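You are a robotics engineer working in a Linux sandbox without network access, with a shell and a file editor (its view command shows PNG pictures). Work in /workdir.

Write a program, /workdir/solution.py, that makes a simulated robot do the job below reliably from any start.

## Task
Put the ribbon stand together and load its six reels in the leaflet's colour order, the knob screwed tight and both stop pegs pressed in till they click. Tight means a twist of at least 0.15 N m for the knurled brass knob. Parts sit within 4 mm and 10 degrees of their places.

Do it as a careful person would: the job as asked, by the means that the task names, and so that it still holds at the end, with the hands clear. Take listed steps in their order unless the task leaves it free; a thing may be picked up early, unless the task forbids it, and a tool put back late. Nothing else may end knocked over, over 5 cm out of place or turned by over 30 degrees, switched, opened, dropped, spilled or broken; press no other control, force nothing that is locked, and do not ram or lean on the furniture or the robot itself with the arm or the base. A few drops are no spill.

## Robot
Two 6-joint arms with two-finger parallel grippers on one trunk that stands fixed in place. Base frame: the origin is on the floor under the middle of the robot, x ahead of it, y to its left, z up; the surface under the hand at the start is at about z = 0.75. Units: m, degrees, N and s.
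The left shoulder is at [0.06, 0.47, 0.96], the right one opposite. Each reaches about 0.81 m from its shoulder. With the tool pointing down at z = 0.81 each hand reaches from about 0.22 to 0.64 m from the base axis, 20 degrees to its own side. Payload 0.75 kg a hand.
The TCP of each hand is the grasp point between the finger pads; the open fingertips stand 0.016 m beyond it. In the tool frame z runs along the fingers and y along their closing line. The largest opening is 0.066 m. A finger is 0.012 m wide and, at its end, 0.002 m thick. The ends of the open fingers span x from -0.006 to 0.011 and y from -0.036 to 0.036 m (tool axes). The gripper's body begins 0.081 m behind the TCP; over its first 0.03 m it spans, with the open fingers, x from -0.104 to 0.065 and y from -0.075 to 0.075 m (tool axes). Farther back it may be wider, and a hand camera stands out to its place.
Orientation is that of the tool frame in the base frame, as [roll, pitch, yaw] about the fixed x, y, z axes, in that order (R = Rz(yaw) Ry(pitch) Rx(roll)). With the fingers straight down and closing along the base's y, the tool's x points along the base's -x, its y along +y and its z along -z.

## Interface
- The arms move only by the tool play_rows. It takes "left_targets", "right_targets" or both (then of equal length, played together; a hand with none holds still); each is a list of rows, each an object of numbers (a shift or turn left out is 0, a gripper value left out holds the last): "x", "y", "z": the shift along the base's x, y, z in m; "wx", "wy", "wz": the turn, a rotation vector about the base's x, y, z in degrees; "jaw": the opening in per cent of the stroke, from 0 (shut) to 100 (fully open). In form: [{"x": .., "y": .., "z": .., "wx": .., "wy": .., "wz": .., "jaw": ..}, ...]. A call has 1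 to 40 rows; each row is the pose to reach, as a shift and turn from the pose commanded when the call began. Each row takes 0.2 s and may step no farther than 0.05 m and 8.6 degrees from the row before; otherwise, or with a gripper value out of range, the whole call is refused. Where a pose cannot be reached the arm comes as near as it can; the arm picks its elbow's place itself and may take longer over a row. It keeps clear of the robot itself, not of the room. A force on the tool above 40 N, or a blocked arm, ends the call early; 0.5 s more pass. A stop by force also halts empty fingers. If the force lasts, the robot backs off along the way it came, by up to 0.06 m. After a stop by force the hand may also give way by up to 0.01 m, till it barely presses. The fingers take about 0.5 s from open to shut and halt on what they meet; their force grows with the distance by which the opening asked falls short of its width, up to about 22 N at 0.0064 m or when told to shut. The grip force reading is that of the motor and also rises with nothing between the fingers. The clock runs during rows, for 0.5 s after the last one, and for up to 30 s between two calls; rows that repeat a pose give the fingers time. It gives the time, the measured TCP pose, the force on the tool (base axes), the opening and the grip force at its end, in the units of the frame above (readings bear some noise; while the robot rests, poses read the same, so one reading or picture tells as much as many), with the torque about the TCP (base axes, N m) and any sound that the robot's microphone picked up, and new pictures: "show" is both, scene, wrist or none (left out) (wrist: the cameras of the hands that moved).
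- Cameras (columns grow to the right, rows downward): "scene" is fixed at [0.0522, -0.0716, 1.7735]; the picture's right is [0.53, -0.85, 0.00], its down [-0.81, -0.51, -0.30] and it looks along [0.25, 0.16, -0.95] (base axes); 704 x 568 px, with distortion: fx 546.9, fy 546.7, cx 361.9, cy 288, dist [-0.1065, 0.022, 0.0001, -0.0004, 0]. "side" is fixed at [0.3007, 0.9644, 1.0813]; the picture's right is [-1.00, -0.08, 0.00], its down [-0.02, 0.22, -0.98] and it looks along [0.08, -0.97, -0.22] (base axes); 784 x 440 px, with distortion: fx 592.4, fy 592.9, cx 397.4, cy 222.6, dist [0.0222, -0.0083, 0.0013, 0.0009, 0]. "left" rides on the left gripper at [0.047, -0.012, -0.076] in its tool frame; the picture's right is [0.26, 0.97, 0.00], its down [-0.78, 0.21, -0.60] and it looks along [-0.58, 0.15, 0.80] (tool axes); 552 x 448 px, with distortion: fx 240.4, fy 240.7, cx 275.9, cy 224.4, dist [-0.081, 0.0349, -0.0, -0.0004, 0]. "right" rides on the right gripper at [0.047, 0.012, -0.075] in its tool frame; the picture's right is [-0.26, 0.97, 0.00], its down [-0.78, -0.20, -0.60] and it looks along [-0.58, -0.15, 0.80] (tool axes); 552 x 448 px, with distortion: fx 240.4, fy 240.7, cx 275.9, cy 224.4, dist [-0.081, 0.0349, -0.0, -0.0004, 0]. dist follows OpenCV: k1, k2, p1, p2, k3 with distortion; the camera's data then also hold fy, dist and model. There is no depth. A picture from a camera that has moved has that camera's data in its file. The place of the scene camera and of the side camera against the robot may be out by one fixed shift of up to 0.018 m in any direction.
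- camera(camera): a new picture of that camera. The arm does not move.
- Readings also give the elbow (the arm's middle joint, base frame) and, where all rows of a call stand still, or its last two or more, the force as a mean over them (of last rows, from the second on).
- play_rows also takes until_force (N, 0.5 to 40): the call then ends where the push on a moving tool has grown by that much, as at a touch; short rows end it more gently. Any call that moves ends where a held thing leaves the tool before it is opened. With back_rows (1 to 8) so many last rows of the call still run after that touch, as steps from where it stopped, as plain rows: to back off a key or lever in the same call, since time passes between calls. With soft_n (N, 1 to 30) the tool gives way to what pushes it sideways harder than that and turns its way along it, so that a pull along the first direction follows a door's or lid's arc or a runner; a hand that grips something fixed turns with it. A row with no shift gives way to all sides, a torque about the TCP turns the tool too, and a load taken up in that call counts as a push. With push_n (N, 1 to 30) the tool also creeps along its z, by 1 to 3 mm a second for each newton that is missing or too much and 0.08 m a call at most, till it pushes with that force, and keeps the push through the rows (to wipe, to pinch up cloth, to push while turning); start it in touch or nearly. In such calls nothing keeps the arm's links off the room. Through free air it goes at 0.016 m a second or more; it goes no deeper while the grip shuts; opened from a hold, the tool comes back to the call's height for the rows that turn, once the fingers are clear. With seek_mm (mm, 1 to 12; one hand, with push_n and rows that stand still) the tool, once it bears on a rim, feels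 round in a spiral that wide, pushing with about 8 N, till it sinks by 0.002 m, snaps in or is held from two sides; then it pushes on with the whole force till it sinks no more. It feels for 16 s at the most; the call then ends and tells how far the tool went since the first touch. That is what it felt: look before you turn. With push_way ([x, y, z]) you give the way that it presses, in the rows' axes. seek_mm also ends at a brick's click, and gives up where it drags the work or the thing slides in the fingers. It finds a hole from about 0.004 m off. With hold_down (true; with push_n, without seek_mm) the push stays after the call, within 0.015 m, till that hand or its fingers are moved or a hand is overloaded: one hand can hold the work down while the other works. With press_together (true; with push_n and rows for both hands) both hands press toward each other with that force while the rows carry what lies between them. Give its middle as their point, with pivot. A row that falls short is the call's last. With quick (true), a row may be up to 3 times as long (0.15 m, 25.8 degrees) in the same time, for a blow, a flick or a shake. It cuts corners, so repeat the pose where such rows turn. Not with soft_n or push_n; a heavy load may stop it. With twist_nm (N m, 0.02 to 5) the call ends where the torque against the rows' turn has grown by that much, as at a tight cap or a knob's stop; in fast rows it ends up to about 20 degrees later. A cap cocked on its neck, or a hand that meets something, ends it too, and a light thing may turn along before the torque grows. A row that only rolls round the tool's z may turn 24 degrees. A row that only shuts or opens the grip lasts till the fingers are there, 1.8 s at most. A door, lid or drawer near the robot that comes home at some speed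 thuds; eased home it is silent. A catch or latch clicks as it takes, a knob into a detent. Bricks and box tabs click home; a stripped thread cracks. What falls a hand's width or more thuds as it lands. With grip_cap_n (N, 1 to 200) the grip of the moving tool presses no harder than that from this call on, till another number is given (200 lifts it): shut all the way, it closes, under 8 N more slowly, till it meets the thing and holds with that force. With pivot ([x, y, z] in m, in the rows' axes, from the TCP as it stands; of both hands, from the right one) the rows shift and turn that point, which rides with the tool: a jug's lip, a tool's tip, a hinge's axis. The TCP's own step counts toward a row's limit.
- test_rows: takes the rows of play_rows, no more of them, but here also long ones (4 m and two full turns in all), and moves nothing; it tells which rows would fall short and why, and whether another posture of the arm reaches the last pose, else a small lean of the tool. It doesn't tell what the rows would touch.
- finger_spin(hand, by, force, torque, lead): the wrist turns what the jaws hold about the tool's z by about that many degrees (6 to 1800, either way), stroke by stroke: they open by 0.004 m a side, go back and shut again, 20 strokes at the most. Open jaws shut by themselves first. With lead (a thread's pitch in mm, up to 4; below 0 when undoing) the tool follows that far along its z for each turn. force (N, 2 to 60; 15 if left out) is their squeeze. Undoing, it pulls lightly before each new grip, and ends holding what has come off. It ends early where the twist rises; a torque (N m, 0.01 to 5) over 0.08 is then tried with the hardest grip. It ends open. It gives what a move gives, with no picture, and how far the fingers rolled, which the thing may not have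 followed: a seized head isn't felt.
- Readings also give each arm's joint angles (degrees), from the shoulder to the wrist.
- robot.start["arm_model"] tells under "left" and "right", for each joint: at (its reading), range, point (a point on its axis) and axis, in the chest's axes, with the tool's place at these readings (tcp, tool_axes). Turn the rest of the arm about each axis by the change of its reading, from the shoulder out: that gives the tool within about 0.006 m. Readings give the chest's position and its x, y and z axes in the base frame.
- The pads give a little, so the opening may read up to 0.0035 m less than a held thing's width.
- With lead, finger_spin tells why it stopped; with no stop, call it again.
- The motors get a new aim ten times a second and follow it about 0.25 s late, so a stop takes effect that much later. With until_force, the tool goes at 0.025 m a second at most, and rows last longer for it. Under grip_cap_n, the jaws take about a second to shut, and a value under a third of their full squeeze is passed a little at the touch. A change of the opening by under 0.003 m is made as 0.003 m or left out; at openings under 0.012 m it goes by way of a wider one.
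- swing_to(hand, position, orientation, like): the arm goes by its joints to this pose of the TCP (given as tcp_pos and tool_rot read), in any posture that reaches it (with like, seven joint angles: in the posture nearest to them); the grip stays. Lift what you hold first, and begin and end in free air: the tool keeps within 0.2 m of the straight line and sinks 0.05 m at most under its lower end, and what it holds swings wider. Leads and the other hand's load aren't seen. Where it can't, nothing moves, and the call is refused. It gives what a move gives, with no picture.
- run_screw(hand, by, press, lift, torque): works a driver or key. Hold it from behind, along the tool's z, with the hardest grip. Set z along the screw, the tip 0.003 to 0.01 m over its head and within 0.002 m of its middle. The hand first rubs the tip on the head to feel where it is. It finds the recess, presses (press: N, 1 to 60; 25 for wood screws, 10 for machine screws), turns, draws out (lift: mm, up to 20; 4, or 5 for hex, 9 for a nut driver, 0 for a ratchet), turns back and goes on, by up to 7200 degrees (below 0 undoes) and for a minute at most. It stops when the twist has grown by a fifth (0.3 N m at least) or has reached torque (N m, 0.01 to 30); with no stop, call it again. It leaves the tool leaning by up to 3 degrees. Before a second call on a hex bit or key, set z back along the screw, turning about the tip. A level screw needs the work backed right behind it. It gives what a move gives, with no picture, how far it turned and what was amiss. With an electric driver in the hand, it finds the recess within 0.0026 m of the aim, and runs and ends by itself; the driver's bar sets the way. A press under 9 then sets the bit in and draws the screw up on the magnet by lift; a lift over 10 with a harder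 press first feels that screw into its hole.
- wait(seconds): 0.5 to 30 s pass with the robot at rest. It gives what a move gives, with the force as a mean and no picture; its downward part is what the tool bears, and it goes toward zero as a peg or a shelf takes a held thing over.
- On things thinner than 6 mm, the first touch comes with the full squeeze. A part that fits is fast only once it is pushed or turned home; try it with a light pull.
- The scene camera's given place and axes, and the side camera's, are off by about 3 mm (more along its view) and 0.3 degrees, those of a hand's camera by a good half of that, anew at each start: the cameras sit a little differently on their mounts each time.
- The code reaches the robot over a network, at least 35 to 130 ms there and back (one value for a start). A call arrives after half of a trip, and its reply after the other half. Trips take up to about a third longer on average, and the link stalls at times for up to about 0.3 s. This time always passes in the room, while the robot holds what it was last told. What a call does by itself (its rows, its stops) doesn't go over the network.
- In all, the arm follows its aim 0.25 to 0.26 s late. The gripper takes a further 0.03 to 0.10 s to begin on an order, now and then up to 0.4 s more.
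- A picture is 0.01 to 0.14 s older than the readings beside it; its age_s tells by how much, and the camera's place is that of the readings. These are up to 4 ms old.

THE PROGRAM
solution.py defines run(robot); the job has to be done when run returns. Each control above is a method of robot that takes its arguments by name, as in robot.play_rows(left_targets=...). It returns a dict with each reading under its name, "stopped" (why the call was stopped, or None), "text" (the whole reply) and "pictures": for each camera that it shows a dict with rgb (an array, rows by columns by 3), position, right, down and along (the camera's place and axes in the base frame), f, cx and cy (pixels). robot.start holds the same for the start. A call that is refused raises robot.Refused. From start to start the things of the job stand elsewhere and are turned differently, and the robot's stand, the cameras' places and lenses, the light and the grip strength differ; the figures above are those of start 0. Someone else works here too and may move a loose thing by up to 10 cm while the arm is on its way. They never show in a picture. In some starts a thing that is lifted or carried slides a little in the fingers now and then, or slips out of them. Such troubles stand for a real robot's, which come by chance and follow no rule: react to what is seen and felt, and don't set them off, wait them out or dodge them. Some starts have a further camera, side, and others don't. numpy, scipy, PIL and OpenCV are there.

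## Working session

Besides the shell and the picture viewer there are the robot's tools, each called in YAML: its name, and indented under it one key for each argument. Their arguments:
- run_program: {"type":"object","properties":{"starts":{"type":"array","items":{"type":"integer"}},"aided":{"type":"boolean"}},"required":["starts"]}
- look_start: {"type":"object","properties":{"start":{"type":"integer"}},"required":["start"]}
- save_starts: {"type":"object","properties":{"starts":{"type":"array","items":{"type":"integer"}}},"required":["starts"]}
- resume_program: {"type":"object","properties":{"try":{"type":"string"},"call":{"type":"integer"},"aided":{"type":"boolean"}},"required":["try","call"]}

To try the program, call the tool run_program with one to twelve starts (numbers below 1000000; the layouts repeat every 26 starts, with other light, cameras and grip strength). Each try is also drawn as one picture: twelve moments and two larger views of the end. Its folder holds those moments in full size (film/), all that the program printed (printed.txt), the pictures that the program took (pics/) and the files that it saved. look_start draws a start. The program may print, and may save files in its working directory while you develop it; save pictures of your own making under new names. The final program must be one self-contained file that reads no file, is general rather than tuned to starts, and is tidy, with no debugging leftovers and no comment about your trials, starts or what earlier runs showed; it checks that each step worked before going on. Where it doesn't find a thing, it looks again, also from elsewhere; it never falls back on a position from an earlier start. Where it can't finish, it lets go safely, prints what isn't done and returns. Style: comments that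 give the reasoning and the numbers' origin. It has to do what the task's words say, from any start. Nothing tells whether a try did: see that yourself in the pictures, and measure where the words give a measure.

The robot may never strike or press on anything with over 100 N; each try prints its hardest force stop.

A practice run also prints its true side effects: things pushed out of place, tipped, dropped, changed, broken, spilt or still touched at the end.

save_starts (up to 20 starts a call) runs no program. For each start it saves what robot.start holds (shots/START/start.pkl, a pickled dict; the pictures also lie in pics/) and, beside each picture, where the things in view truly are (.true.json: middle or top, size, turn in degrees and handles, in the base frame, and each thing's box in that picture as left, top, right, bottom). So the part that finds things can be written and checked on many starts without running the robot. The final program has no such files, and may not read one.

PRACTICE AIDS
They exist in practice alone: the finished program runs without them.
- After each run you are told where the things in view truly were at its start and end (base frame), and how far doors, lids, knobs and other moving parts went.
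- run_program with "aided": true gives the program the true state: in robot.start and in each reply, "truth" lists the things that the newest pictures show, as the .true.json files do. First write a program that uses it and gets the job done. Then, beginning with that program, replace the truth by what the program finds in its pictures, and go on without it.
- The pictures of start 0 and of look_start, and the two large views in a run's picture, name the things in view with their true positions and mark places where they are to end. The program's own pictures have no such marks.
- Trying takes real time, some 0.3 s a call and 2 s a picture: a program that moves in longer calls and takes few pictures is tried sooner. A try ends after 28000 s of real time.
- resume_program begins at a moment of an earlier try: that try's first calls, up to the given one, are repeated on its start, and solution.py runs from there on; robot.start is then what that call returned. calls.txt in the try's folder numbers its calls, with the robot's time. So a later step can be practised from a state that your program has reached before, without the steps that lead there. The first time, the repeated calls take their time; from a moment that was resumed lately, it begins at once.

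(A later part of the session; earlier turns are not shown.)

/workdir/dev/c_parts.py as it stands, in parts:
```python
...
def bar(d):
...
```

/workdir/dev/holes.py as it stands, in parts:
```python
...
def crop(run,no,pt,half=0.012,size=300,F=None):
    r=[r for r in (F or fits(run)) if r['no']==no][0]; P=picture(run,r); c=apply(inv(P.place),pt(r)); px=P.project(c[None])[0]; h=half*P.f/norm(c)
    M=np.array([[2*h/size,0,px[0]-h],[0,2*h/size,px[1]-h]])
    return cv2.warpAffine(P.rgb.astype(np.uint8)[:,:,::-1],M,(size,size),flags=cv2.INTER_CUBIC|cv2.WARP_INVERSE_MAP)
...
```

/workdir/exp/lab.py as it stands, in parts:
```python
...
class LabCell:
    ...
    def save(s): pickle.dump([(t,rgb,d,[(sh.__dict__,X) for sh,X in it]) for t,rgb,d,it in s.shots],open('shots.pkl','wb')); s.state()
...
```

resume_program:
  try: "072_start346"
  call: 678
  aided: true

```text
start 346: the program ran to its end; ended at 1007 s after 1 calls; force stops 0; side effects: reel peg1 is still touched; picture: runs/074_start346/film.png
truly, at the start (base frame, m): ribbon stand base middle [0.444, 0.084, 0.82], turned -91.0 degrees; cross bar middle [0.227, 0.115, 0.758], turned 76.0 degrees; purple ribbon reel middle [0.333, 0.281, 0.762], turned -75.0 degrees; blue ribbon reel middle [0.4, 0.386, 0.762], turned 177.0 degrees; green ribbon reel middle [0.445, -0.083, 0.762], turned 47.0 degrees; yellow ribbon reel middle [0.46, 0.262, 0.762], turned 150.0 degrees; pink ribbon reel middle [0.233, -0.082, 0.762], turned 92.0 degrees; red ribbon reel middle [0.332, -0.139, 0.762], turned -53.0 degrees; knurled brass knob middle [0.32, 0.103, 0.758], turned -50.0 degrees; stop peg middle [0.44, -0.153, 0.756], turned 44.0 degrees; stop peg middle [0.353, 0.039, 0.756], turned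 163.0 degrees; peg block middle [0.3, 0.025, 0.758], turned -90.0 degrees; spacer strip middle [0.32, -0.35, 0.754], turned -88.0 degrees; purple album page middle [0.495, -0.34, 0.77], turned -89.0 degrees; ribbon stand leaflet middle [0.638, 0.102, 0.883], turned -89.0 degrees; spacer strip middle [0.32, -0.403, 0.754], turned -91.0 degrees
truly, at the end (base frame, m): ribbon stand base middle [0.443, 0.085, 0.82], turned -94.0 degrees; cross bar middle [0.443, 0.085, 0.873], turned -94.0 degrees; purple ribbon reel middle [0.449, 0.165, 0.872], turned -4.0 degrees; blue ribbon reel middle [0.447, 0.139, 0.872], turned 176.0 degrees; green ribbon reel middle [0.445, 0.113, 0.872], turned 176.0 degrees; yellow ribbon reel middle [0.441, 0.055, 0.872], turned -4.0 degrees; pink ribbon reel middle [0.439, 0.03, 0.872], turned 175.0 degrees; red ribbon reel middle [0.437, 0.005, 0.872], turned -78.0 degrees; knurled brass knob middle [0.443, 0.085, 0.889], turned -62.0 degrees; stop peg middle [0.44, -0.153, 0.756], turned 44.0 degrees; stop peg middle [0.451, 0.188, 0.888], turned 89.0 degrees; ribbon stand leaflet middle [0.638, 0.102, 0.883], turned -89.0 degrees; peg block middle [0.3, 0.025, 0.758], turned -90.0 degrees; album back board middle [0.32, -0.65, 0.788], turned -90.0 degrees; spacer strip middle [0.32, -0.509, 0.754], turned -92.0 degrees; spacer strip middle [0.32, -0.456, 0.754], turned -89.0 degrees
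['t: 1006.7', 'left_tcp_pos: [0.4385, 0.1916, 0.8872]', 'left_tool_rot: [-172.1, -70.1, -109.9]', 'left_ft_force: [-7.4, 0.9, 2.7]', 'left_wrist_torque: [0.18, -0.08, 0.12]', 'left_grip_width: 0.0114', 'left_grasp_force: 33.2', 'left_joint angles: [12.8, 34.8, 0.0, 101.8, 77.1, 75.0, 42.5]', 'left_elbow: [0.275, 0.4209, 1.1719]']
[('cross bar', [0.443, 0.085, 0.873], 180), ('stop peg', [0.44, -0.153, 0.756], 90), ('stop peg', [0.451, 0.188, 0.888], 1)]
```

```bash
cd /workdir; cp /tmp/final_c.py solution.py; grep -h "sight cross bar.*TRUE \[" runs/*/log.txt | sed 's/.* t\([0-9]*\)$/\1/' | awk '{print int(($1+45)/90)*90}' | sort -n | uniq -c; grep -n "STEP cross bar" -A75 runs/073_start346/log.txt | grep -v "genexpr\|settle" | cut -c1-180 | head -60; sed -n 1,140p runs/072_start346/calls.txt | awk '{printf "%s %s %s | ", $1,$2,substr($4,1,3)}'; ls runs/072_start346/pics/*.png | head -70 | xargs -n1 basename | tr '\n' ' '; grep -n "^BAR\b" -B12 -A16 src/c_parts.py
```

```text
    419 0
     12 180
54:  28   68.8 === STEP cross bar cpu 58
55-  29  103.2   travel right 1 miss [ 0.   0.1 -2.1] q [-19.6 -15.  100.4  -0.6  84.6   0.4]
56-  30  103.2 survey []
57-  30  103.2 PICK cross bar left tilt 14 cost 0.6 at [234.9 110.4 757.9] final False
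58-  32  112.1   travel left 2 miss [-0.1 -0.7 -2. ] q [ 59.   29.1  94.2   5.5  69.8 -54.2]
59-  33  112.1     fit watch cross bar pic 33 share 0.97 n 206 off [0.5 0.8 0.1] [-0.9  0.6 -0.1]
60-  33  112.1     rest 0 TRUE 
62-  39  117.3     fit watch cross bar pic 39 share 0.98 n 213 off [0.1 0.1 1.3] [-0.5  0.6 -0.1]
64-  45  123.8   jaw (0.0, 4) 0.0194
65-  47  126.0     fit measure_hold cross bar pic 47 share 0.93 n 170 off [ 0.8 -0.5  2.8] [ 2.8 12.8 -0.1]
66-  47  126.0   held cross bar 0.0194 [ 0.2  0.2 -2.6] [13.1 -0.5  0.2]
67-  47  126.0 PUT cross bar [265. 125. 758.] -105
68-  48  128.1   travel left 1 miss [ 0.6  0.7 -0.5] q [ 60.6  24.3 105.7  -4.3  54.1 -48.8]
69-  49  128.1     fit measure_hold cross bar pic 49 share 0.97 n 175 off [0.  0.2 0.2] [0.5 1.6 0. ]
70-  53  133.6   jaw (0.0332,) 0.0333
71-  56  142.6   travel left 2 miss [-2.3 -1.4 -1.9] q [-19.9 -15.3 100.6   0.1  85.1   0.3]
72-  57  142.6 survey []
73-  57  142.6 PICK cross bar left tilt 12 cost 0.2 at [265.5 124.8 758. ] final True
74-  59  149.5   travel left 2 miss [-1.5 -0.3 -0.4] q [ 54.1  15.6 115.2   9.7  45.8 -65.9]
75-  60  149.5     fit watch cross bar pic 60 share 0.99 n 198 off [ 0.2 -0.5  0. ] [-0.8 -0.   0. ]
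76-  60  149.5     rest 0 TRUE 
78-  66  154.6     fit watch cross bar pic 66 share 0.99 n 198 off [-0.1  0.3  1.3] [-0.5 -0.2  0.1]
80-  70  159.2   jaw (0.0, 4) 0.0192
81-  72  161.4     fit measure_hold cross bar pic 72 share 0.99 n 160 off [ 0.1 -0.3  1.3] [-0.2  0.1 -0.1]
82-  72  161.4   held cross bar 0.0192 [-0.4  0.1 -1.4] [ 0.  -0.1  0. ]
83-  73  165.8   travel left 1 miss [-1.   0.2 -2. ] q [ 42.9  37.5  57.7   4.6  80.5 -54.7]
84-  74  165.8     fit measure_hold cross bar pic 74 share 0.92 n 149 off [-0.1  0.6  0.7] [ 0.2 -0.4  0. ]
85-  74  165.8     fit watch stand pic 74 share 0.88 n 199 off [-0.2 -0.3  0.4] [-0.1 -0.1 -0.3]
86-  74  165.8     fit watch stand pic 74 share 0.88 n 201 off [ 0.1 -0.2 -0.1] [-0.2 -0.3 -0. ]
87-  74  165.8   sight cross bar [ -0.8  -0.1 177.4] z[ 0.7 -0.2 57.3] x[57.3  0.4 -0.7] TRUE 
88-  76  167.6     fit measure_hold cross bar pic 76 share 0.98 n 158 off [ 0.  -0.6 -0.6] [-0.2  0.3 -0. ]
89-  76  167.6     fit watch stand pic 76 share 0.90 n 206 off [ 0.4 -0.3  1.8] [-0.  -0.1 -0. ]
90-  76  167.6     fit watch stand pic 76 share 0.90 n 206 off [0.1 0.1 0.5] [-0.1 -0.1  0. ]
91-  76  167.6   sight cross bar [  0.4  20.2 157. ] z[-0.   0.3 57.3] x[57.3 -0.2  0. ] TRUE 
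92-  78  169.7     fit measure_hold cross bar pic 78 share 0.97 n 152 off [-0.   0.5  0.5] [ 0.2 -0.1 -0. ]
93-  78  169.7     fit watch stand pic 78 share 0.77 n 198 off [ 0.7 -0.5 -2.7] [0.1 0.  0.3]
94-  78  169.7     fit watch stand pic 78 share 0.77 n 199 off [ 0.   0.2 -0.2] [0.2 0.  0. ]
95-  78  169.7   sight cross bar [ -1.9 -23.3 163.7] z[ 0.6  0.3 57.3] x[57.3 -0.2 -0.6] TRUE 
97-  87  177.5   felt True [ 0.1 -6.7  2.6] F [ 10.3 -10.2   0.8] 
99- 102  190.4   felt False [ 0.2  0.4 -4.2] F [ 10.4 -10.5  -0.2] 
100- 104  193.6   pressed 6 [  0.9   0.5 -12.3] F [ 5.5 -6.4 12.3] tq -0.03 w 19.2 0
101- 105  194.4   pressed 6 [  0.9   0.4 -12.2] F [ 5.6 -6.2 12.5] tq -0.01 w 19.2 0
102- 106  195.2   pressed 9 [  1.    0.4 -12.1] F [ 0.   0.8 11.7] tq 0.06 w 19.2 0
103- 107  196.0   pressed 12 [  0.9   0.4 -12.1] F [ 5.  -5.3 16.7] tq -0.01 w 19.2 0
104- 109  198.0   pressed 6 [  0.1  -3.2 -10.4] F [ 2.4 -2.   4.4] tq 0.04 w 19.2 0
105- 110  198.8   pressed 6 [ -0.   -3.2 -10.6] F [ 1.4 -2.6  4.5] tq -0.02 w 19.2 0
106- 111  199.6   pressed 9 [ -0.  -3. -11.] F [ 2.2 -2.2  8.6] tq 0.01 w 19.2 0
107- 112  200.4   pressed 12 [ -0.2  -2.  -11.6] F [ 5.8 -4.9 12.1] tq 0.01 w 19.2 0
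108- 114  202.3   pressed 6 [ -0.   -0.6 -11.4] F [-1.2 -1.5  1.7] tq 0.01 w 19.2 0
109- 115  203.2   pressed 6 [  0.1  -1.  -13.3] F [ 5.6 -5.1  4.4] tq -0.02 w 19.2 0
110- 116  203.9   pressed 9 [ -0.1  -1.4 -17.1] F [ 0.3 -2.1  4.4] tq 0.01 w 19.2 0
111- 117  204.7   pressed 12 [ -0.2  -0.9 -17.2] F [ 4.9 -4.9 13.3] tq -0.02 w 19.2 0
112- 119  205.6     fit measure_hold cross bar pic 119 share 0.94 n 135 off [-0.4  2.3  3. ] [ 2.6 -0.6  0.1]
113- 119  205.6     fit watch stand pic 119 share 0.88 n 222 off [-0.2 -0.2 -0.2] [-0. -0. -0.]
114- 119  205.6     fit watch stand pic 119 share 0.89 n 226 off [-0.  -0.1  0.1] [-0.2 -0.  -0. ]
115- 119  205.6   sight cross bar [ -1.9  -0.9 127. ] z[ 0.8 -1.  57.3] x[57.3  0.  -0.8] TRUE 
116- 120  207.1   jaw (0.032,) 0.0323
117- 121  209.3 === STEP knob cpu 62
118- 122  214.2   travel left 1 miss [-2.7  0.5 -1.6] q [-20.1 -15.3 100.6  -0.2  85.    0.1]
119- 123  214.2 survey []
1 4.2 pla | 2 8.4 pla | 3 8.5 cam | 4 20.5 pla | 5 20.5 cam | 6 23.1 pla | 7 23.2 cam | 8 28.0 pla | 9 29.8 pla | 10 29.9 cam | 11 33.3 pla | 12 33.4 cam | 13 38.2 pla | 14 40.4 pla | 15 40.4 cam | 16 45.0 pla | 17 48.6 pla | 18 48.8 cam | 19 51.4 pla | 20 51.4 cam | 21 56.3 pla | 22 58.0 pla | 23 58.1 cam | 24 61.5 pla | 25 61.6 cam | 26 66.4 pla | 27 68.6 pla | 28 68.7 cam | 29 103.1 pla | 30 103.2 cam | 31 110.6 pla | 32 112.4 pla | 33 112.4 cam | 34 113.8 pla | 35 116.6 pla | 36 116.7 cam | 37 118.2 pla | 38 120.8 pla | 39 120.8 cam | 40 122.8 pla | 41 123.7 swi | 42 124.5 swi | 43 125.3 swi | 44 126.2 swi | 45 126.3 cam | 46 127.6 pla | 47 128.4 swi | 48 129.3 swi | 49 130.1 swi | 50 130.9 swi | 51 131.8 swi | 52 133.3 pla | 53 135.6 pla | 54 135.6 cam | 55 140.6 pla | 56 140.7 cam | 57 142.2 pla | 58 143.9 pla | 59 144.7 swi | 60 145.9 pla | 61 148.5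 pla | 62 152.7 pla | 63 152.7 cam | 64 159.2 pla | 65 160.1 pla | 66 160.4 cam | 67 162.1 pla | 68 162.9 swi | 69 163.7 swi | 70 163.8 cam | 71 165.3 pla | 72 166.1 swi | 73 166.9 swi | 74 168.5 pla | 75 169.7 pla | 76 171.8 pla | 77 174.0 pla | 78 175.2 pla | 79 176.0 swi | 80 177.4 pla | 81 180.0 pla | 82 184.8 pla | 83 186.6 pla | 84 186.7 cam | 85 191.9 pla | 86 192.7 pla | 87 192.8 cam | 88 194.5 pla | 89 195.3 swi | 90 196.2 swi | 91 196.2 cam | 92 197.7 pla | 93 198.6 swi | 94 199.4 swi | 95 201.0 pla | 96 202.4 pla | 97 204.6 pla | 98 204.6 cam | 99 209.6 pla | 100 212.7 pla | 101 212.8 cam | 102 214.6 pla | 103 214.7 cam | 104 216.8 pla | 105 216.9 cam | 106 218.1 pla | 107 218.9 swi | 108 219.8 swi | 109 220.6 swi | 110 221.5 swi | 111 222.3 swi | 112 223.2 swi | 113 224.0 swi | 114 224.9 swi | 115 225.7 swi | 116 226.5 swi | 117 227.3 swi | 118 228.1 swi | 119 229.3 pla | 120 230.1 pla | 121 230.9 swi | 122 231.8 swi | 123 232.6 swi | 124 233.5 swi | 125 234.3 swi | 126 235.1 swi | 127 235.9 swi | 128 236.7 swi | 129 239.1 pla | 130 239.9 swi | 131 240.7 swi | 132 240.8 cam | 133 242.1 pla | 134 244.3 pla | 135 249.1 pla | 136 249.2 cam | 137 255.4 pla | 138 256.3 pla | 139 256.4 cam | 140 258.2 pla | 000_left.png 000_right.png 000_scene.png 000_side.png 004_scene.png 007_left.png 009_left.png 013_left.png 016_left.png 020_left.png 024_right.png 026_right.png 030_right.png 033_right.png 037_right.png 040_scene.png 044_left.png 048_left.png 051_left.png 058_left.png 068_left.png 071_left.png 079_scene.png 082_left.png 087_left.png 103_scene.png 106_left.png 110_left.png 118_left.png 122_left.png 124_left.png 126_left.png 155_left.png 160_scene.png 163_left.png 169_left.png 176_left.png 178_left.png 180_left.png 182_left.png 215_left.png 229_left.png 241_left.png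 253_left.png 265_left.png 279_left.png 291_left.png 302_left.png 305_left.png 321_left.png 330_left.png 333_scene.png 336_right.png 342_right.png 348_right.png 350_right.png 359_scene.png 362_left.png 368_left.png 374_left.png 379_left.png 381_left.png 400_left.png 405_left.png 408_left.png 410_left.png 413_scene.png 415_left.png 421_left.png 427_left.png 182-# The camera or its bracket meets the table at tilts past 48 and -42 degrees, unless the hand is up on the post.
183-# The stand's lowest holds pass under the reels.
184-STAND = Kind(stand_shape(), [
185-    Rest(None, 0.0, (0.2, 0.1, PLATE_TOP), turns=(0, 180))
186-    .taken((90, -90), (45, 30, 60, 72, -45, -60, -72, 80), 0, points=[0.095 * UP])
187-    .taken((0, 180), (45, 30, 60, 72, -45, -60, -72, 80), 0, points=[0.095 * UP], cost=0.3)
188-    .taken((90, -90), (72, 60, -72), 0, points=[0.065 * UP], cost=1.0)
189-    .taken((90, -90), (66, 56, 76), 0, points=[0.05 * UP], cost=1.5)], (0.020, 0.036), 0.06, 0.35)
190-
191-# The fingertips must stay above the post's cheeks, which reach 6 mm up the hub. Where the hub is
192-# hemmed in, the bar is drawn out by an arm; the round arms also let the hand roll it off its side.
193-BAR_BLOB, BAR_ARMS = (0.226, 0.012, 0.012), np.outer((0.03, -0.03, 0.06, -0.06, 0.1, -0.1), (1, 0, 0))
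194:BAR = Kind(bar_shape(), [
195-    Rest(None, HUB_HEIGHT / 2, BAR_BLOB, spins=(0, 180), holed=True)
196-    .taken((0,), (0, 12, -12, 24, -24, 36, -36), 0.0075, True)
197-    .taken((0,), (0, 12, -12, 24, -24), 0.005, cost=0.5, leans=(14, -14))
198-    .taken((0,), (0, 24, -24), 0.0058, cost=4.0, leans=(0, 28, -28), points=BAR_ARMS, opening=0.02),
199-    Rest(rot_x(-90), HUB_WIDTH / 2, BAR_BLOB).rolls(rot_x, HUB_HEIGHT / 2)
200-    .taken((0,), (0, 20, -20), 0.0065, True, leans=(-22,), points=BAR_ARMS[:2], opening=0.022)
201-    .taken((180,), (0, 20, -20), 0.0065, True, leans=(22,), points=BAR_ARMS[:2], opening=0.022)
202-    .taken((0, 180), (0, 24, -24), 0.007, cost=1.0, leans=(0, 28, -28), points=BAR_ARMS, opening=0.022)],
203-    (0.008, 0.024), 0.032, 0.4)
204-
205-# The knob is screwed by rolling the wrist, so it is taken upright, the fingertips well above the hub.
206-# If it has fallen on its head, two quarter turns about the closing line set it right.
207-KNOB_BLOB = (0.02, 0.02, 0.014)
208-KNOB = Kind(knob_shape(), [
209-    Rest(None, KNOB_HEIGHT / 2, KNOB_BLOB, spins=ALL_ROUND)
210-    .taken((0,), (0,), 0.006, True)
```

```bash
cd /workdir; grep -c "sight cross bar.*TRUE \[.* t1[0-9][0-9]$" runs/*/log.txt | grep -v ":0"; python3 - <<'E'
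from PIL import Image, ImageDraw
names="040_scene 044_left 048_left 051_left 058_left 068_left 071_left 079_scene 082_left 087_left 103_scene 106_left 110_left 118_left 122_left 155_left".split()
out=Image.new('RGB',(4*440,4*357))
for i,n in enumerate(names):
    im=Image.open(f'/workdir/runs/072_start346/pics/{n}.png')
    if 'scene' in n: im=im.crop((250,180,470,358))
    else: im=im.crop((70,50,482,384))
    im=im.resize((440,357),Image.LANCZOS); ImageDraw.Draw(im).text((5,5),n,fill=(255,255,0))
    out.paste(im,((i%4)*440,(i//4)*357))
out.save('/workdir/v/a.png')
E
grep -n "def bar_shape" -A22 src/c_parts.py; grep -n "def check_rest" -A30 src/f_cell.py; grep -n "holed" src/*.py
```

```text
runs/048_start83/log.txt:4
runs/055_start238/log.txt:4
runs/055_start253/log.txt:4
30:def bar_shape():
31-    """Origin in the middle of the hub, x along the bar, z along its holes."""
32-    shape = Shape().box((-0.013, -HUB_WIDTH / 2, -HUB_HEIGHT / 2), (0.013, HUB_WIDTH / 2, HUB_HEIGHT / 2), "beech")
33-    for end in (-1, 1):
34-        # Each arm ends in a 3 mm chamfer; a thinner stub stands for it.
35-        shape.rod(0, (0.013 if end > 0 else -0.110, 0, 0), 0.097, ROD_RADIUS, "beech", rims=())
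36-        shape.rod(0, (0.110 if end > 0 else -BAR_END, 0, 0), 0.003, 0.0037, "beech", rims=(int(end > 0),), sides=False)
37-        shape.ring((end * PEG_HOLE, 0, ROD_RADIUS - 0.0001), 2, 1, 0.0018, LIGHTER)
38-    shape.ring((0, 0, HUB_HEIGHT / 2), 2, 1, 0.0032, LIGHTER)
39-    return shape
40-
41-
42-def reel_shape():
43-    """Origin in the middle, z along the bore. Each white flange bears a ring in the ribbon's colour."""
44-    shape = Shape().rod(2, (0, 0, -REEL_WIDTH / 2), REEL_WIDTH, REEL_RADIUS, "card", rims=(), sides=False)
45-    rings = ((REEL_RADIUS, ANY_STEP), (0.02275, LIGHTER), (0.013, -LIGHTER), (BORE_RADIUS, LIGHTER))
46-    for face, (radius, step) in product((-1, 1), rings):
47-        shape.ring((0, 0, face * REEL_WIDTH / 2), 2, face, radius, step)
48-    return shape
49-
50-
51-def knob_shape():
52-    """Origin in the middle, the closed end toward +z."""
293:    def check_rest(self, picture, part, fit):
294-        """A part may have fallen on another face than the fit has it; its outline tells, and its hole."""
295-        def merit(rest, fit):
296-            return fit.share * (shows_hole(picture, fit.pose[:3, 3] + rest.pose[2, 3] * UP) in (rest.holed, None))
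297-
298-        present, site = part.rest, part.pose @ inv(part.rest.pose)
299-        best = max(merit(present, fit) + 0.15, part.kind.share)
300-        for rest in part.kind.rests if best < 0.95 else ():
301-            guesses = site @ pose(rot_z(vec(*rest.turns))) @ rest.pose
302-            other = fit_thing(picture, part, guesses, ON_TABLE, 0.02, self.known(part))
303-            if rest is not present and merit(rest, other) > best:
304-                best, part.rest = merit(rest, other), rest
305-                part.put(part.levelled(other.pose))
306-        if part.rest is not present:
307-            raise Moved(f"the {part.name} lies on another face")
308-
309-    def check_grip(self, arm, part=None):
310-        part = part or self.held(arm)
311-        if not part.kind.widths[0] < arm.width < part.kind.widths[1]:
312-            if part.carrier is arm:
313-                part.lose()
314-            raise Trouble(f"the {part.name} is not in the fingers")
315-
316-    def measure_hold(self, arm, picture):
317-        """Find how the part lies in the fingers, since it may slide; tells whether the picture shows it."""
318-        self.check_grip(arm)
319-        part = self.held(arm)
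320-        others, axes = self.known(part), arm.pose[:3, :3]
321-        if part.kind is PEG:
322-            # The margin round the fingers would hide most of a peg. Its pin is a mirror and its head
323-            # looks alike at any tilt, so the tilt stays as it was when the peg lay on the table.
src/c_parts.py:139:    From above it shows as a `blob` (length, width, height), `holed` in the middle or not. A search
src/c_parts.py:143:    def __init__(self, turn, height, blob, turns=(0,), spins=(0,), holed=False):
src/c_parts.py:144:        self.pose, self.blob, self.turns, self.spins, self.holed = pose(turn, (0, 0, height)), blob, turns, spins, holed
src/c_parts.py:195:    Rest(None, HUB_HEIGHT / 2, BAR_BLOB, spins=(0, 180), holed=True)
src/c_parts.py:215:    Rest(rot_y(180), KNOB_HEIGHT / 2, KNOB_BLOB, spins=ALL_ROUND, holed=True).rolls(rot_y, KNOB_RADIUS)
src/f_cell.py:296:            return fit.share * (shows_hole(picture, fit.pose[:3, 3] + rest.pose[2, 3] * UP) in (rest.holed, None))
```

View /workdir/v/a.png

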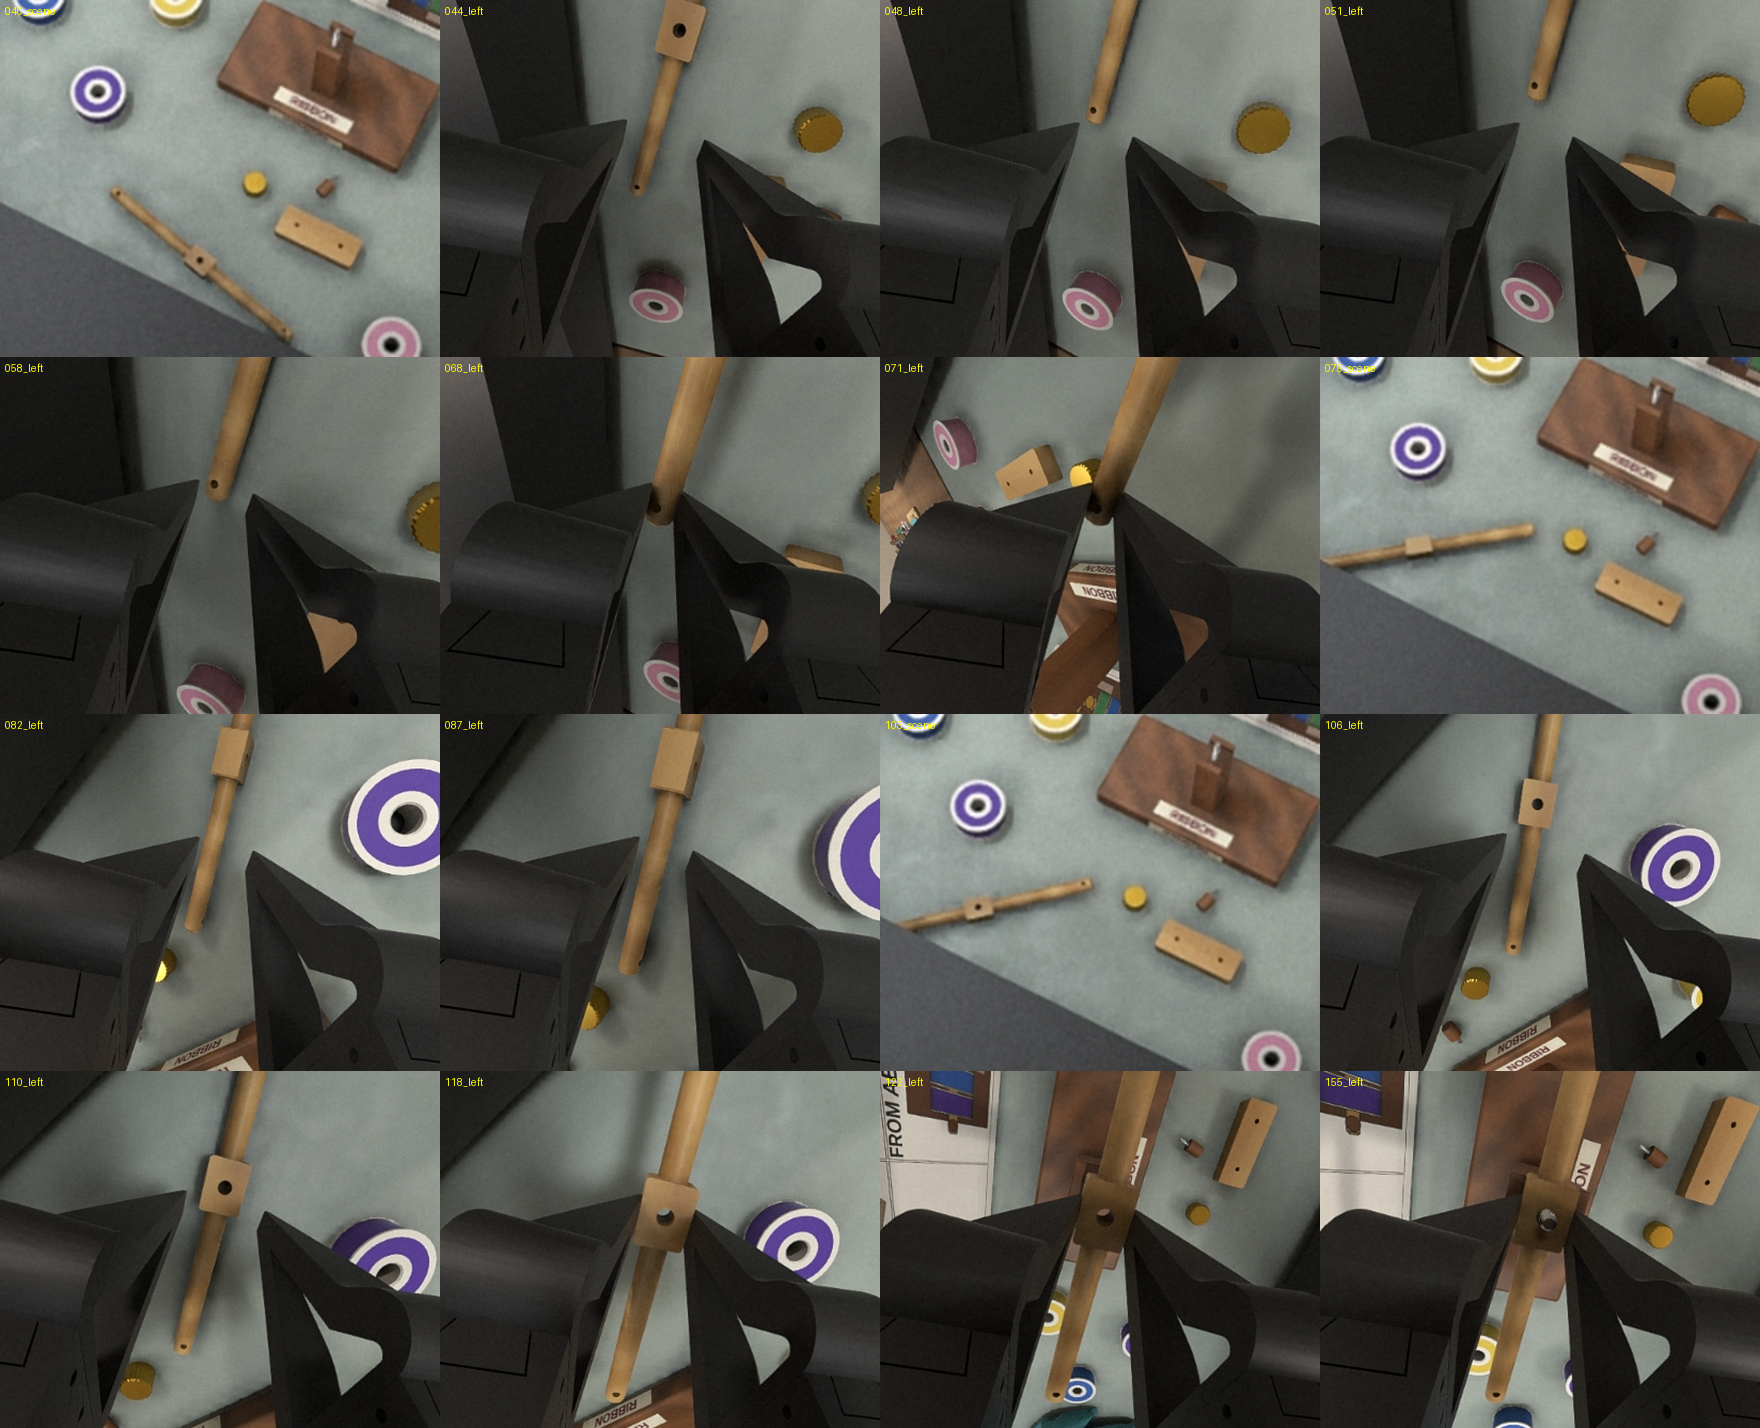

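```bash
cd /workdir; for r in 048_start83 055_start238 055_start253; do echo "== $r"; cat runs/$r/printed.txt | cut -c1-160 | tail -12; grep "sight cross bar" runs/$r/log.txt | tail -1 | cut -c1-200; grep -n "snap\|END\|STEP.*peg" runs/$r/log.txt | cut -c1-250; done; sed -n 1,250p src/g_plan.py
```

```text
== 048_start83
[436] first stop peg: the stop peg does not click
[462] first stop peg: the stop peg does not click
[494] first stop peg: the stop peg does not click
Traceback (most recent call last):
  File "solution.py", line 2682, in run
    job.attempt(steps[0].name, partial(job.do, steps)); steps.pop(0)
    ~~~~~~~~~~~^^^^^^^^^^^^^^^^^^^^^^^^^^^^^^^^^^^^^^^
  File "solution.py", line 2473, in attempt
    raise Trouble(f"gave up at: {name}")
<run_path>.Trouble: gave up at: first stop peg

calls 494 [  0.1   1.  123. ] y-179 t180 [ -0.   0. 139.] y-180 t0 [-103.7   -1.2  131. ] y-164 t6 [ 125.9 -141.9    6. ] y-59 t90
  70  233.9   sight cross bar [ -2.9  -0.4 126.5] z[ 0.5 -1.3 57.3] x[57.3  0.9 -0.5] TRUE [ -1.    0.1 123. ] y-180 t180
174: 254  506.1 === STEP first stop peg cpu 14
221: 333  597.1 === STEP first stop peg cpu 19
238: 357  625.7 === STEP first stop peg cpu 20
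254: 387  659.8 === STEP first stop peg cpu 21
270: 413  690.2 === STEP first stop peg cpu 21
286: 436  718.0 === STEP first stop peg cpu 22
302: 462  748.8 === STEP first stop peg cpu 22
== 055_start238
[765] FORCED SLIP stop peg [514. 176. 806.] rel stand [-45. 160.  55.]
[768]   lies [-26.5 162.6   7. ] y-94 t90 [317.2 205.7   6. ] y-10 t90
[769] first stop peg: the arm was stopped: the held thing left the tool
[854] first stop peg: the stop peg does not click
[880] first stop peg: the stop peg does not click
[902] first stop peg: the stop peg does not click
[924] first stop peg: the stop peg does not click
[948] first stop peg: the stop peg does not click
[973] first stop peg: the stop peg does not click
[973] gave up at: first stop peg
[974] Not done: first stop peg, second stop peg, checking the reels' places
calls 974 t 1493 cpu 108
 120  239.6   sight cross bar [ -1.7   0.4 125.7] z[-1.   0.9 57.3] x[57.3 -0.2  1. ] TRUE [ -0.   0. 123.] y-1 t179
600: 748 1209.7 === STEP first stop peg cpu 95
617: 769 1249.2 === STEP first stop peg cpu 100
666: 854 1348.2 === STEP first stop peg cpu 105
683: 880 1378.3 === STEP first stop peg cpu 106
700: 902 1404.9 === STEP first stop peg cpu 106
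717: 924 1431.5 === STEP first stop peg cpu 107
734: 948 1459.8 === STEP first stop peg cpu 108
754: 974 1493.3 END [np.float64(-79.0), np.float64(-53.0), np.float64(-27.0), np.float64(29.1), np.float64(55.1), np.float64(81.1)] [array([-104.1,    1.4,    8. ]), array([ 317.3,  206.7, -117. ])] [  0.   0. 139.] y-148 t0 [ -0.1  -1.  123. ] y0 t1
== 055_start253
[369]   lies [ 259.  -169.5   12. ] y-74 t0
[370] green reel: the arm was stopped: the held thing left the tool
[759] first stop peg: the stop peg does not click
[783] first stop peg: the stop peg does not click
[814] first stop peg: the stop peg does not click
[838] first stop peg: the stop peg does not click
[863] first stop peg: the stop peg does not click
[887] first stop peg: the stop peg does not click
[916] first stop peg: the stop peg does not click
[916] gave up at: first stop peg
[917] Not done: first stop peg, second stop peg, checking the reels' places
calls 917 t 1274 cpu 94
 176  305.4   sight cross bar [ -0.8   0.4 126.1] z[-2.5 -1.4 57.2] x[57.2  0.5  2.5] TRUE [  0.   0. 124.] y-180 t178
534: 676 1011.2 === STEP first stop peg cpu 87
583: 759 1100.0 === STEP first stop peg cpu 91
600: 783 1126.5 === STEP first stop peg cpu 91
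617: 814 1158.8 === STEP first stop peg cpu 92
634: 838 1185.4 === STEP first stop peg cpu 92
651: 863 1212.7 === STEP first stop peg cpu 93
668: 887 1239.2 === STEP first stop peg cpu 94
688: 917 1274.0 END [np.float64(-80.0), np.float64(-54.0), np.float64(-29.0), np.float64(27.0), np.float64(54.0), np.float64(79.0)] [array([ 210.,   90., -117.]), array([-104.,   -1.,    8.])] [  0.   0. 139.] y160 t0 [  0.   0. 123.] y-180 t180
# ---------------------------------------------------------------------------
# Planning: which hand takes a part how, where it is handed over, and where the stand must stand.
# ---------------------------------------------------------------------------
STANDOFF = 0.07         # a hand looks at a part from this far back along its fingers
LIFT = 0.05             # and lifts it this far, over the other parts
EASE = 0.012            # aiming this much too high, the soft arm takes most of the stand's weight
PEEK = 0.022            # a held part hides the stud, so the hand looks past it from either side
RELAY_COST = 2.5        # putting a part down and taking it again, on the scale of Arm.strain

# A way holds a part's poses (stand axes) as it goes on, once for each turn that the part is free to make.
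Way = namedtuple("Way", "kind poses costs")
Grasp = namedtuple("Grasp", "cost arm site hold")


def stud_way(kind, turns, height):
    """Down over the stud, for a part of that height."""
    top = STUD_TOP + height / 2
    run = pose(None, [(0, 0, top + 0.03), (0, PEEK, top + 0.012), (0, -PEEK, top + 0.012), (0, 0, SEAT + 0.024)])
    return Way(kind, pose(rot_z(vec(*turns)))[:, None] @ run, np.zeros(len(turns)))


def end_way(kind, turn, points):
    """At an end of the bar, turned as `turn` says or up to 30 degrees off that about the part's axis."""
    spins = vec(0, 15, -15, 30, -30)
    return Way(kind, pose((turn @ rot_z(spins))[:, None], points), np.abs(spins) / 15)


def reel_way(end, place):
    return end_way(REEL, frame((end, 0, 0), -UP), [(end * x, 0, BAR_AXIS) for x in (0.16, place + 0.015)])


def peg_way(end):
    seated = BAR_AXIS + ROD_RADIUS + PEG_HEAD / 2
    points = [(end * (PEG_HOLE + 0.02), 0, seated + 0.03), (end * PEG_HOLE, 0, seated)]
    return end_way(PEG, frame(UP, (end, 0, 0)), points)


BAR_WAY = stud_way(BAR, (0, 180), HUB_HEIGHT)
KNOB_WAY = stud_way(KNOB, range(0, 360, 45), KNOB_HEIGHT)
END_WAYS = [way for end in (-1, 1) for way in (reel_way(end, REEL_PLACES[0]), peg_way(end))]


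class Planner:
    def __init__(self, cell):
        self.cell = cell
        self.failures = Counter()       # a grasp or a move that has failed gives way to the next best
        self.hemmed_in = []             # parts that no hand gets at till the stand has made room

    def way_costs(self, arm, way, part, stands, obstacles):
        """The cost of each turn of a way, for a part that lies so in the hand, at one stand pose or many."""
        runs = stands[..., None, None, :, :] @ way.poses @ inv(part)
        return arm.strain(runs, way.kind.opening, obstacles) + way.costs

    def best_turn(self, arm, way, part):
        """The cost and the end pose of the best turn of a way, with the stand where it is."""
        costs = self.way_costs(arm, way, part, self.cell.stand.pose, self.cell.obstacles(*self.assembly()))
        return costs.min(), way.poses[costs.argmin(), -1]

    def assembly(self):
        stand = self.cell.stand
        return [part for part in self.cell.parts if part is stand or part.rides(stand)]

    def grasp_run(self, thing, sites, hold):
        """The tool's poses for taking a part up from each site (or rolling it over), or for putting it down there."""
        tools = sites @ inv(hold.part)
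        run = [tools @ pose(None, -back * UP) for back in (0.0, STANDOFF / 2, STANDOFF)]
        run += [shifted(tools, (EASE if thing.kind is STAND else LIFT) * UP)]
        return np.stack(run + [sites @ step @ inv(hold.part) for step in thing.rest.roll if hold.final], -3)

    def grasp_costs(self, arm, thing, sites, hold, obstacles):
        return arm.strain(self.grasp_run(thing, sites, hold), hold.opening or thing.kind.opening, obstacles)

    def grasps(self, thing, avoid=(), without=()):
        """For each arm and hold, the best way to take a part from where it lies, with some things more or fewer."""
        sites = np.array([turned(thing.pose, rot_z(spin)) for spin in thing.rest.spins])
        obstacles, found = self.cell.obstacles(thing, *without, also=avoid), []
        for arm, hold in product(self.cell.arms, thing.rest.holds):
            costs = self.grasp_costs(arm, thing, sites, hold, obstacles) + hold.cost
            costs += 0.7 * self.failures[thing, arm, id(hold)]
            if np.isfinite(costs.min()):
                found.append(Grasp(costs.min(), arm, sites[costs.argmin()], hold))
        return sorted(found, key=lambda grasp: grasp.cost)

    def best_few(self, grasps, count=4):
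        return [grasp for arm in self.cell.arms for grasp in [g for g in grasps if g.arm is arm][:count]]

    def onward(self, rest, way):
        """The holds from a rest that lead onto the stand (or roll the part over), as grasps with no site."""
        grasps = [Grasp(hold.cost + (0.0 if rest.roll else self.best_turn(arm, way, hold.part)[0]), arm, None, hold)
                  for arm, hold in product(self.cell.arms, rest.holds) if hold.final]
        return sorted((grasp for grasp in grasps if np.isfinite(grasp.cost)), key=lambda grasp: grasp.cost)

    def site_costs(self, thing, sites, things):
        """What it costs to lay a part at each site: it needs bare table, and room among the things."""
        balls = thing.shape.balls
        centres = moved_balls(sites, balls)
        bare = (self.cell.bare[cell_of(centres)] - balls[:, 3]).min(-1)
        room = Obstacles(things, None).clearance(centres, balls[:, 3]).min(-1)
        # A peg may roll, so the edge of the table is kept at a distance.
        return np.where((bare > 0.012) & (room > 0.012), 2 * np.maximum(1 - bare / 0.05, 0) + (1 - room / 0.05), np.inf)

    def lay_down(self, thing, grasps, onward=None, avoid=(), run=()):
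        """The best of the grasps and a site to lay the part at, from which one of `onward` takes it up again.

        The site leaves room for the things to `avoid`, and for the stand to slide through the poses of `run`.
        """
        rest = thing.rest
        x, y = np.mgrid[0.24:0.66:0.025, -0.45:0.6:0.025].reshape(2, -1, 1)
        sites = rest.at(x, y, vec(*ALL_ROUND))
        lane = [Thing("room", STAND, place=T) for T in run]
        costs = self.site_costs(thing, sites, [*self.cell.known(thing), *avoid, *lane])
        free = np.isfinite(costs).any(1)
        sites, costs = sites[free], costs[free] + np.linalg.norm(sites[free][..., :3, 3] - thing.pose[:3, 3], axis=-1)
        obstacles = Obstacles([other for other in self.cell.known(thing) if not other.rides(thing)] + list(avoid),
                              self.cell.clutter)
        if onward is not None:
            taking = np.min([np.full(costs.shape, np.inf)] + [
                self.grasp_costs(grasp.arm, thing, sites, grasp.hold, obstacles) + grasp.cost
                for grasp in self.best_few(onward, 3)], axis=0)
            costs = costs + np.min([np.roll(taking, -spin // 15, 1) for spin in rest.spins], axis=0)
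        sites, costs = sites[np.isfinite(costs)], costs[np.isfinite(costs)]
        best = (np.inf, None, None)
        for grasp in self.best_few(grasps) if len(sites) else ():
            total = costs + grasp.cost + self.grasp_costs(grasp.arm, thing, sites, grasp.hold, obstacles)
            best = min(best, (total.min(), grasp, sites[total.argmin()]), key=lambda entry: entry[0])
        return best

    def fetch(self, thing, way):
        """The grasp to begin with, and the site to lay the part at if that grasp doesn't lead onto the stand."""
        grasps, onward = self.grasps(thing), self.onward(thing.rest, way)
        best = min([(grasp.cost + next_.cost - grasp.hold.cost, grasp, None) for grasp, next_ in product(grasps, onward)
                    if grasp.arm is next_.arm and grasp.hold is next_.hold] + [(np.inf, None, None)],
                   key=lambda entry: entry[0])
        if best[0] > RELAY_COST + 1.0:
            cost, grasp, site = self.lay_down(thing, grasps, onward)
            best = min(best, (cost + RELAY_COST, grasp, site), key=lambda entry: entry[0])
        return best

    def hemming(self, stands, part):
        """How badly the loaded stand hems in a part, at each pose: 1 if it leaves the hand 5 mm, 0 from 15 mm on."""
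        room = np.full(len(stands), 0.005)
        for grasp in self.best_few(self.grasps(part, without=self.assembly())):
            q = grasp.arm.margins(self.grasp_run(part, grasp.site, grasp.hold))[0]
            centres, radii = grasp.arm.balls(q, grasp.hold.opening or part.kind.opening)
            rooms = [LOADED.shape.distance(moved_balls(inv(stands), balls)) - radii for balls in centres]
            room = np.maximum(room, np.min(rooms, axis=(0, 2)))
        return np.maximum(1.5 - room / 0.01, 0)

    def work_costs(self, stands, ways):
        """How awkward the ways are, each with its best arm, for each of these poses of the stand."""
        obstacles = Obstacles([self.cell.leaflet, self.cell.platform], self.cell.clutter)
        costs = sum((25.0 * self.hemming(stands, part) for part in self.hemmed_in if part in self.cell.loose()),
                    np.zeros(len(stands)))
        for way in ways:
            able = np.isfinite(costs)
            part = way.kind.rests[0].holds[0].part
            costs[able] += np.min([self.way_costs(arm, way, part, stands[able], obstacles).min(-1)
                                   for arm in self.cell.arms], axis=0)
        return costs

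    def stand_run(self, ways):
        """How to slide the stand to where the ways are easy: the first grasp, its run of poses, the parts in its way.

        It is the cheapest path over a grid of the stand's poses, with a layer for standing free and one for each grasp.
        """
        cell, stand = self.cell, self.cell.stand
        loose = cell.loose()
        fixed = [thing for thing in cell.known(*loose, *self.assembly()) if thing.carrier is None]
        sites, tightness, here, (froms, tos, lengths) = self.stand_grid(fixed)
        count, obstacles = len(sites), Obstacles(fixed, cell.clutter)
        gaps = np.array([self.gaps(sites, part) for part in loose]).reshape(-1, count)
        # A part is in the way where the stand comes within 12 mm of it, or nearer than it is already.
        hit = gaps < np.minimum(0.012, gaps[:, [here]] - 0.001)
        asides = np.array([RELAY_COST + 10 * self.failures[part] if self.grasps(part) else 1000.0 for part in loose])
        lengths = lengths + tightness[tos] + asides @ (hit[:, tos] & ~hit[:, froms])
        grasps, edges = self.stand_grasps(), []
        first = {(grasp.arm, id(grasp.hold)): grasp.cost for grasp in self.grasps(stand)}
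        for layer, grasp in enumerate(grasps, 1):
            strains = self.grasp_costs(grasp.arm, stand, sites, grasp.hold, obstacles)
            taking = strains + grasp.hold.cost
            taking[here] = first.get((grasp.arm, id(grasp.hold)), np.inf)
            # The wrist can't roll on from one end of its range to the other.
            q = grasp.arm.margins(sites @ inv(grasp.hold.part))[0][:, 3::2]
            smooth = np.abs(q[froms] - q[tos]).max(1) < 90
            sliding = np.where(smooth, lengths + 0.02 * (strains[froms] + strains[tos]), np.inf)
            free, held = np.arange(count), layer * count + np.arange(count)
            for edge in ((free, held, taking + RELAY_COST), (held, free, strains + 0.01),
                         (held[froms], held[tos], sliding)):
                edges.append(np.array(edge)[:, np.isfinite(edge[2])])
        rows, columns, weights = np.hstack(edges)
        graph = csr_matrix((weights, (rows.astype(int), columns.astype(int))), ((len(grasps) + 1) * count,) * 2)
        costs, previous = dijkstra(graph, indices=here, return_predecessors=True, limit=500.0)
        costs = costs[:count] + self.site_costs(stand, sites, fixed)
        # A part that ends close to the stand is harder to take.
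        costs += 1.5 * (~hit * np.maximum(1 - gaps / 0.05, 0)).sum(0)
        able = np.isfinite(costs)
        work = self.work_costs(sites[able], ways)
        costs[able] += np.where(work < self.work_costs(sites[[here]], ways) - 1.0, 1.5 * work, np.inf)
        if not np.isfinite(costs.min()):
            return None, None, []
        path = [costs.argmin()]
        while path[0] != here:
            path.insert(0, previous[path[0]])
        run = np.array(list(takewhile(lambda node: node >= count, path[1:]))) % count
        return grasps[path[1] // count - 1], sites[run], [part for part, near in zip(loose, hit) if near[run].any()]

    def stand_grasps(self):
        """The grasps of the stand, within reach or not, that keep the gripper clear of the parts on it."""
        stand, grasps = self.cell.stand, []
        riders = Obstacles([part for part in self.assembly() if part is not stand], None)
        for arm, hold in product(self.cell.arms, stand.rest.holds):
            balls = gripper_balls(arm.hand, STAND.opening)
            if riders.clearance(moved_balls(self.grasp_run(stand, stand.pose, hold), balls), balls[:, 3]).min() > 0.001:
                grasps.append(Grasp(0.0, arm, stand.pose, hold))
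        return grasps

    def stand_grid(self, fixed):
        """Poses of the stand, 15 mm and 15 degrees apart, on bare table and clear of the fixed things.

        Gives them, a cost for each that is in a tight spot, the number of the present one, and the steps between them.
        """
        stand, balls = self.cell.stand, self.cell.stand.shape.balls
        steps = np.mgrid[-20:21, -20:21, -8:9].reshape(3, -1).T
        sites = stand.rest.at(*(vec(*stand.pose[:2, 3], stand.yaw()) + steps * (0.015, 0.015, 15)).T)
        here = len(steps) // 2
        bare = (self.cell.bare[cell_of(moved_balls(sites, balls))] - balls[:, 3]).min(-1)
        able = (bare > min(0.0, bare[here]) - 0.005) & (np.hypot(*steps.T[:2]) < 20.5)
        room = np.full(len(steps), -np.inf)
        room[able] = np.min([self.gaps(sites[able], thing) for thing in fixed], axis=0)
        able = room > min(0.005, room[here] - 0.002)
        numbers = np.pad(np.where(able, np.cumsum(able) - 1, -1).reshape(41, 41, 17), 1, constant_values=-1)
        links = []
        for step in steps[np.abs(steps).max(1) == 1]:
            tos = numbers[tuple((steps[able] + step + (21, 21, 9)).T)]
            # A metre of sliding costs 4, a quarter turn 1.
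            length = norm(step * (0.06, 0.06, 1 / 6))
            links.append((np.flatnonzero(tos >= 0), tos[tos >= 0], np.full((tos >= 0).sum(), length)))
        tightness = 1.5 * np.maximum(1 - room[able] / 0.015, 0)
        return sites[able], tightness, able[:here].sum(), map(np.concatenate, zip(*links))

    def gaps(self, stands, thing):
        """How far a thing lies from the stand at each of these poses; the smaller of the two is taken as balls."""
        stand = self.cell.stand
        if thing.kind.rests[0] is None:
            shape, balls, poses = thing.shape, stand.shape.balls, inv(thing.pose) @ stands
        else:
            shape, balls, poses = stand.shape, thing.shape.balls, inv(stands) @ thing.pose
        return (shape.distance(moved_balls(poses, balls)) - balls[:, 3]).min(-1)
```

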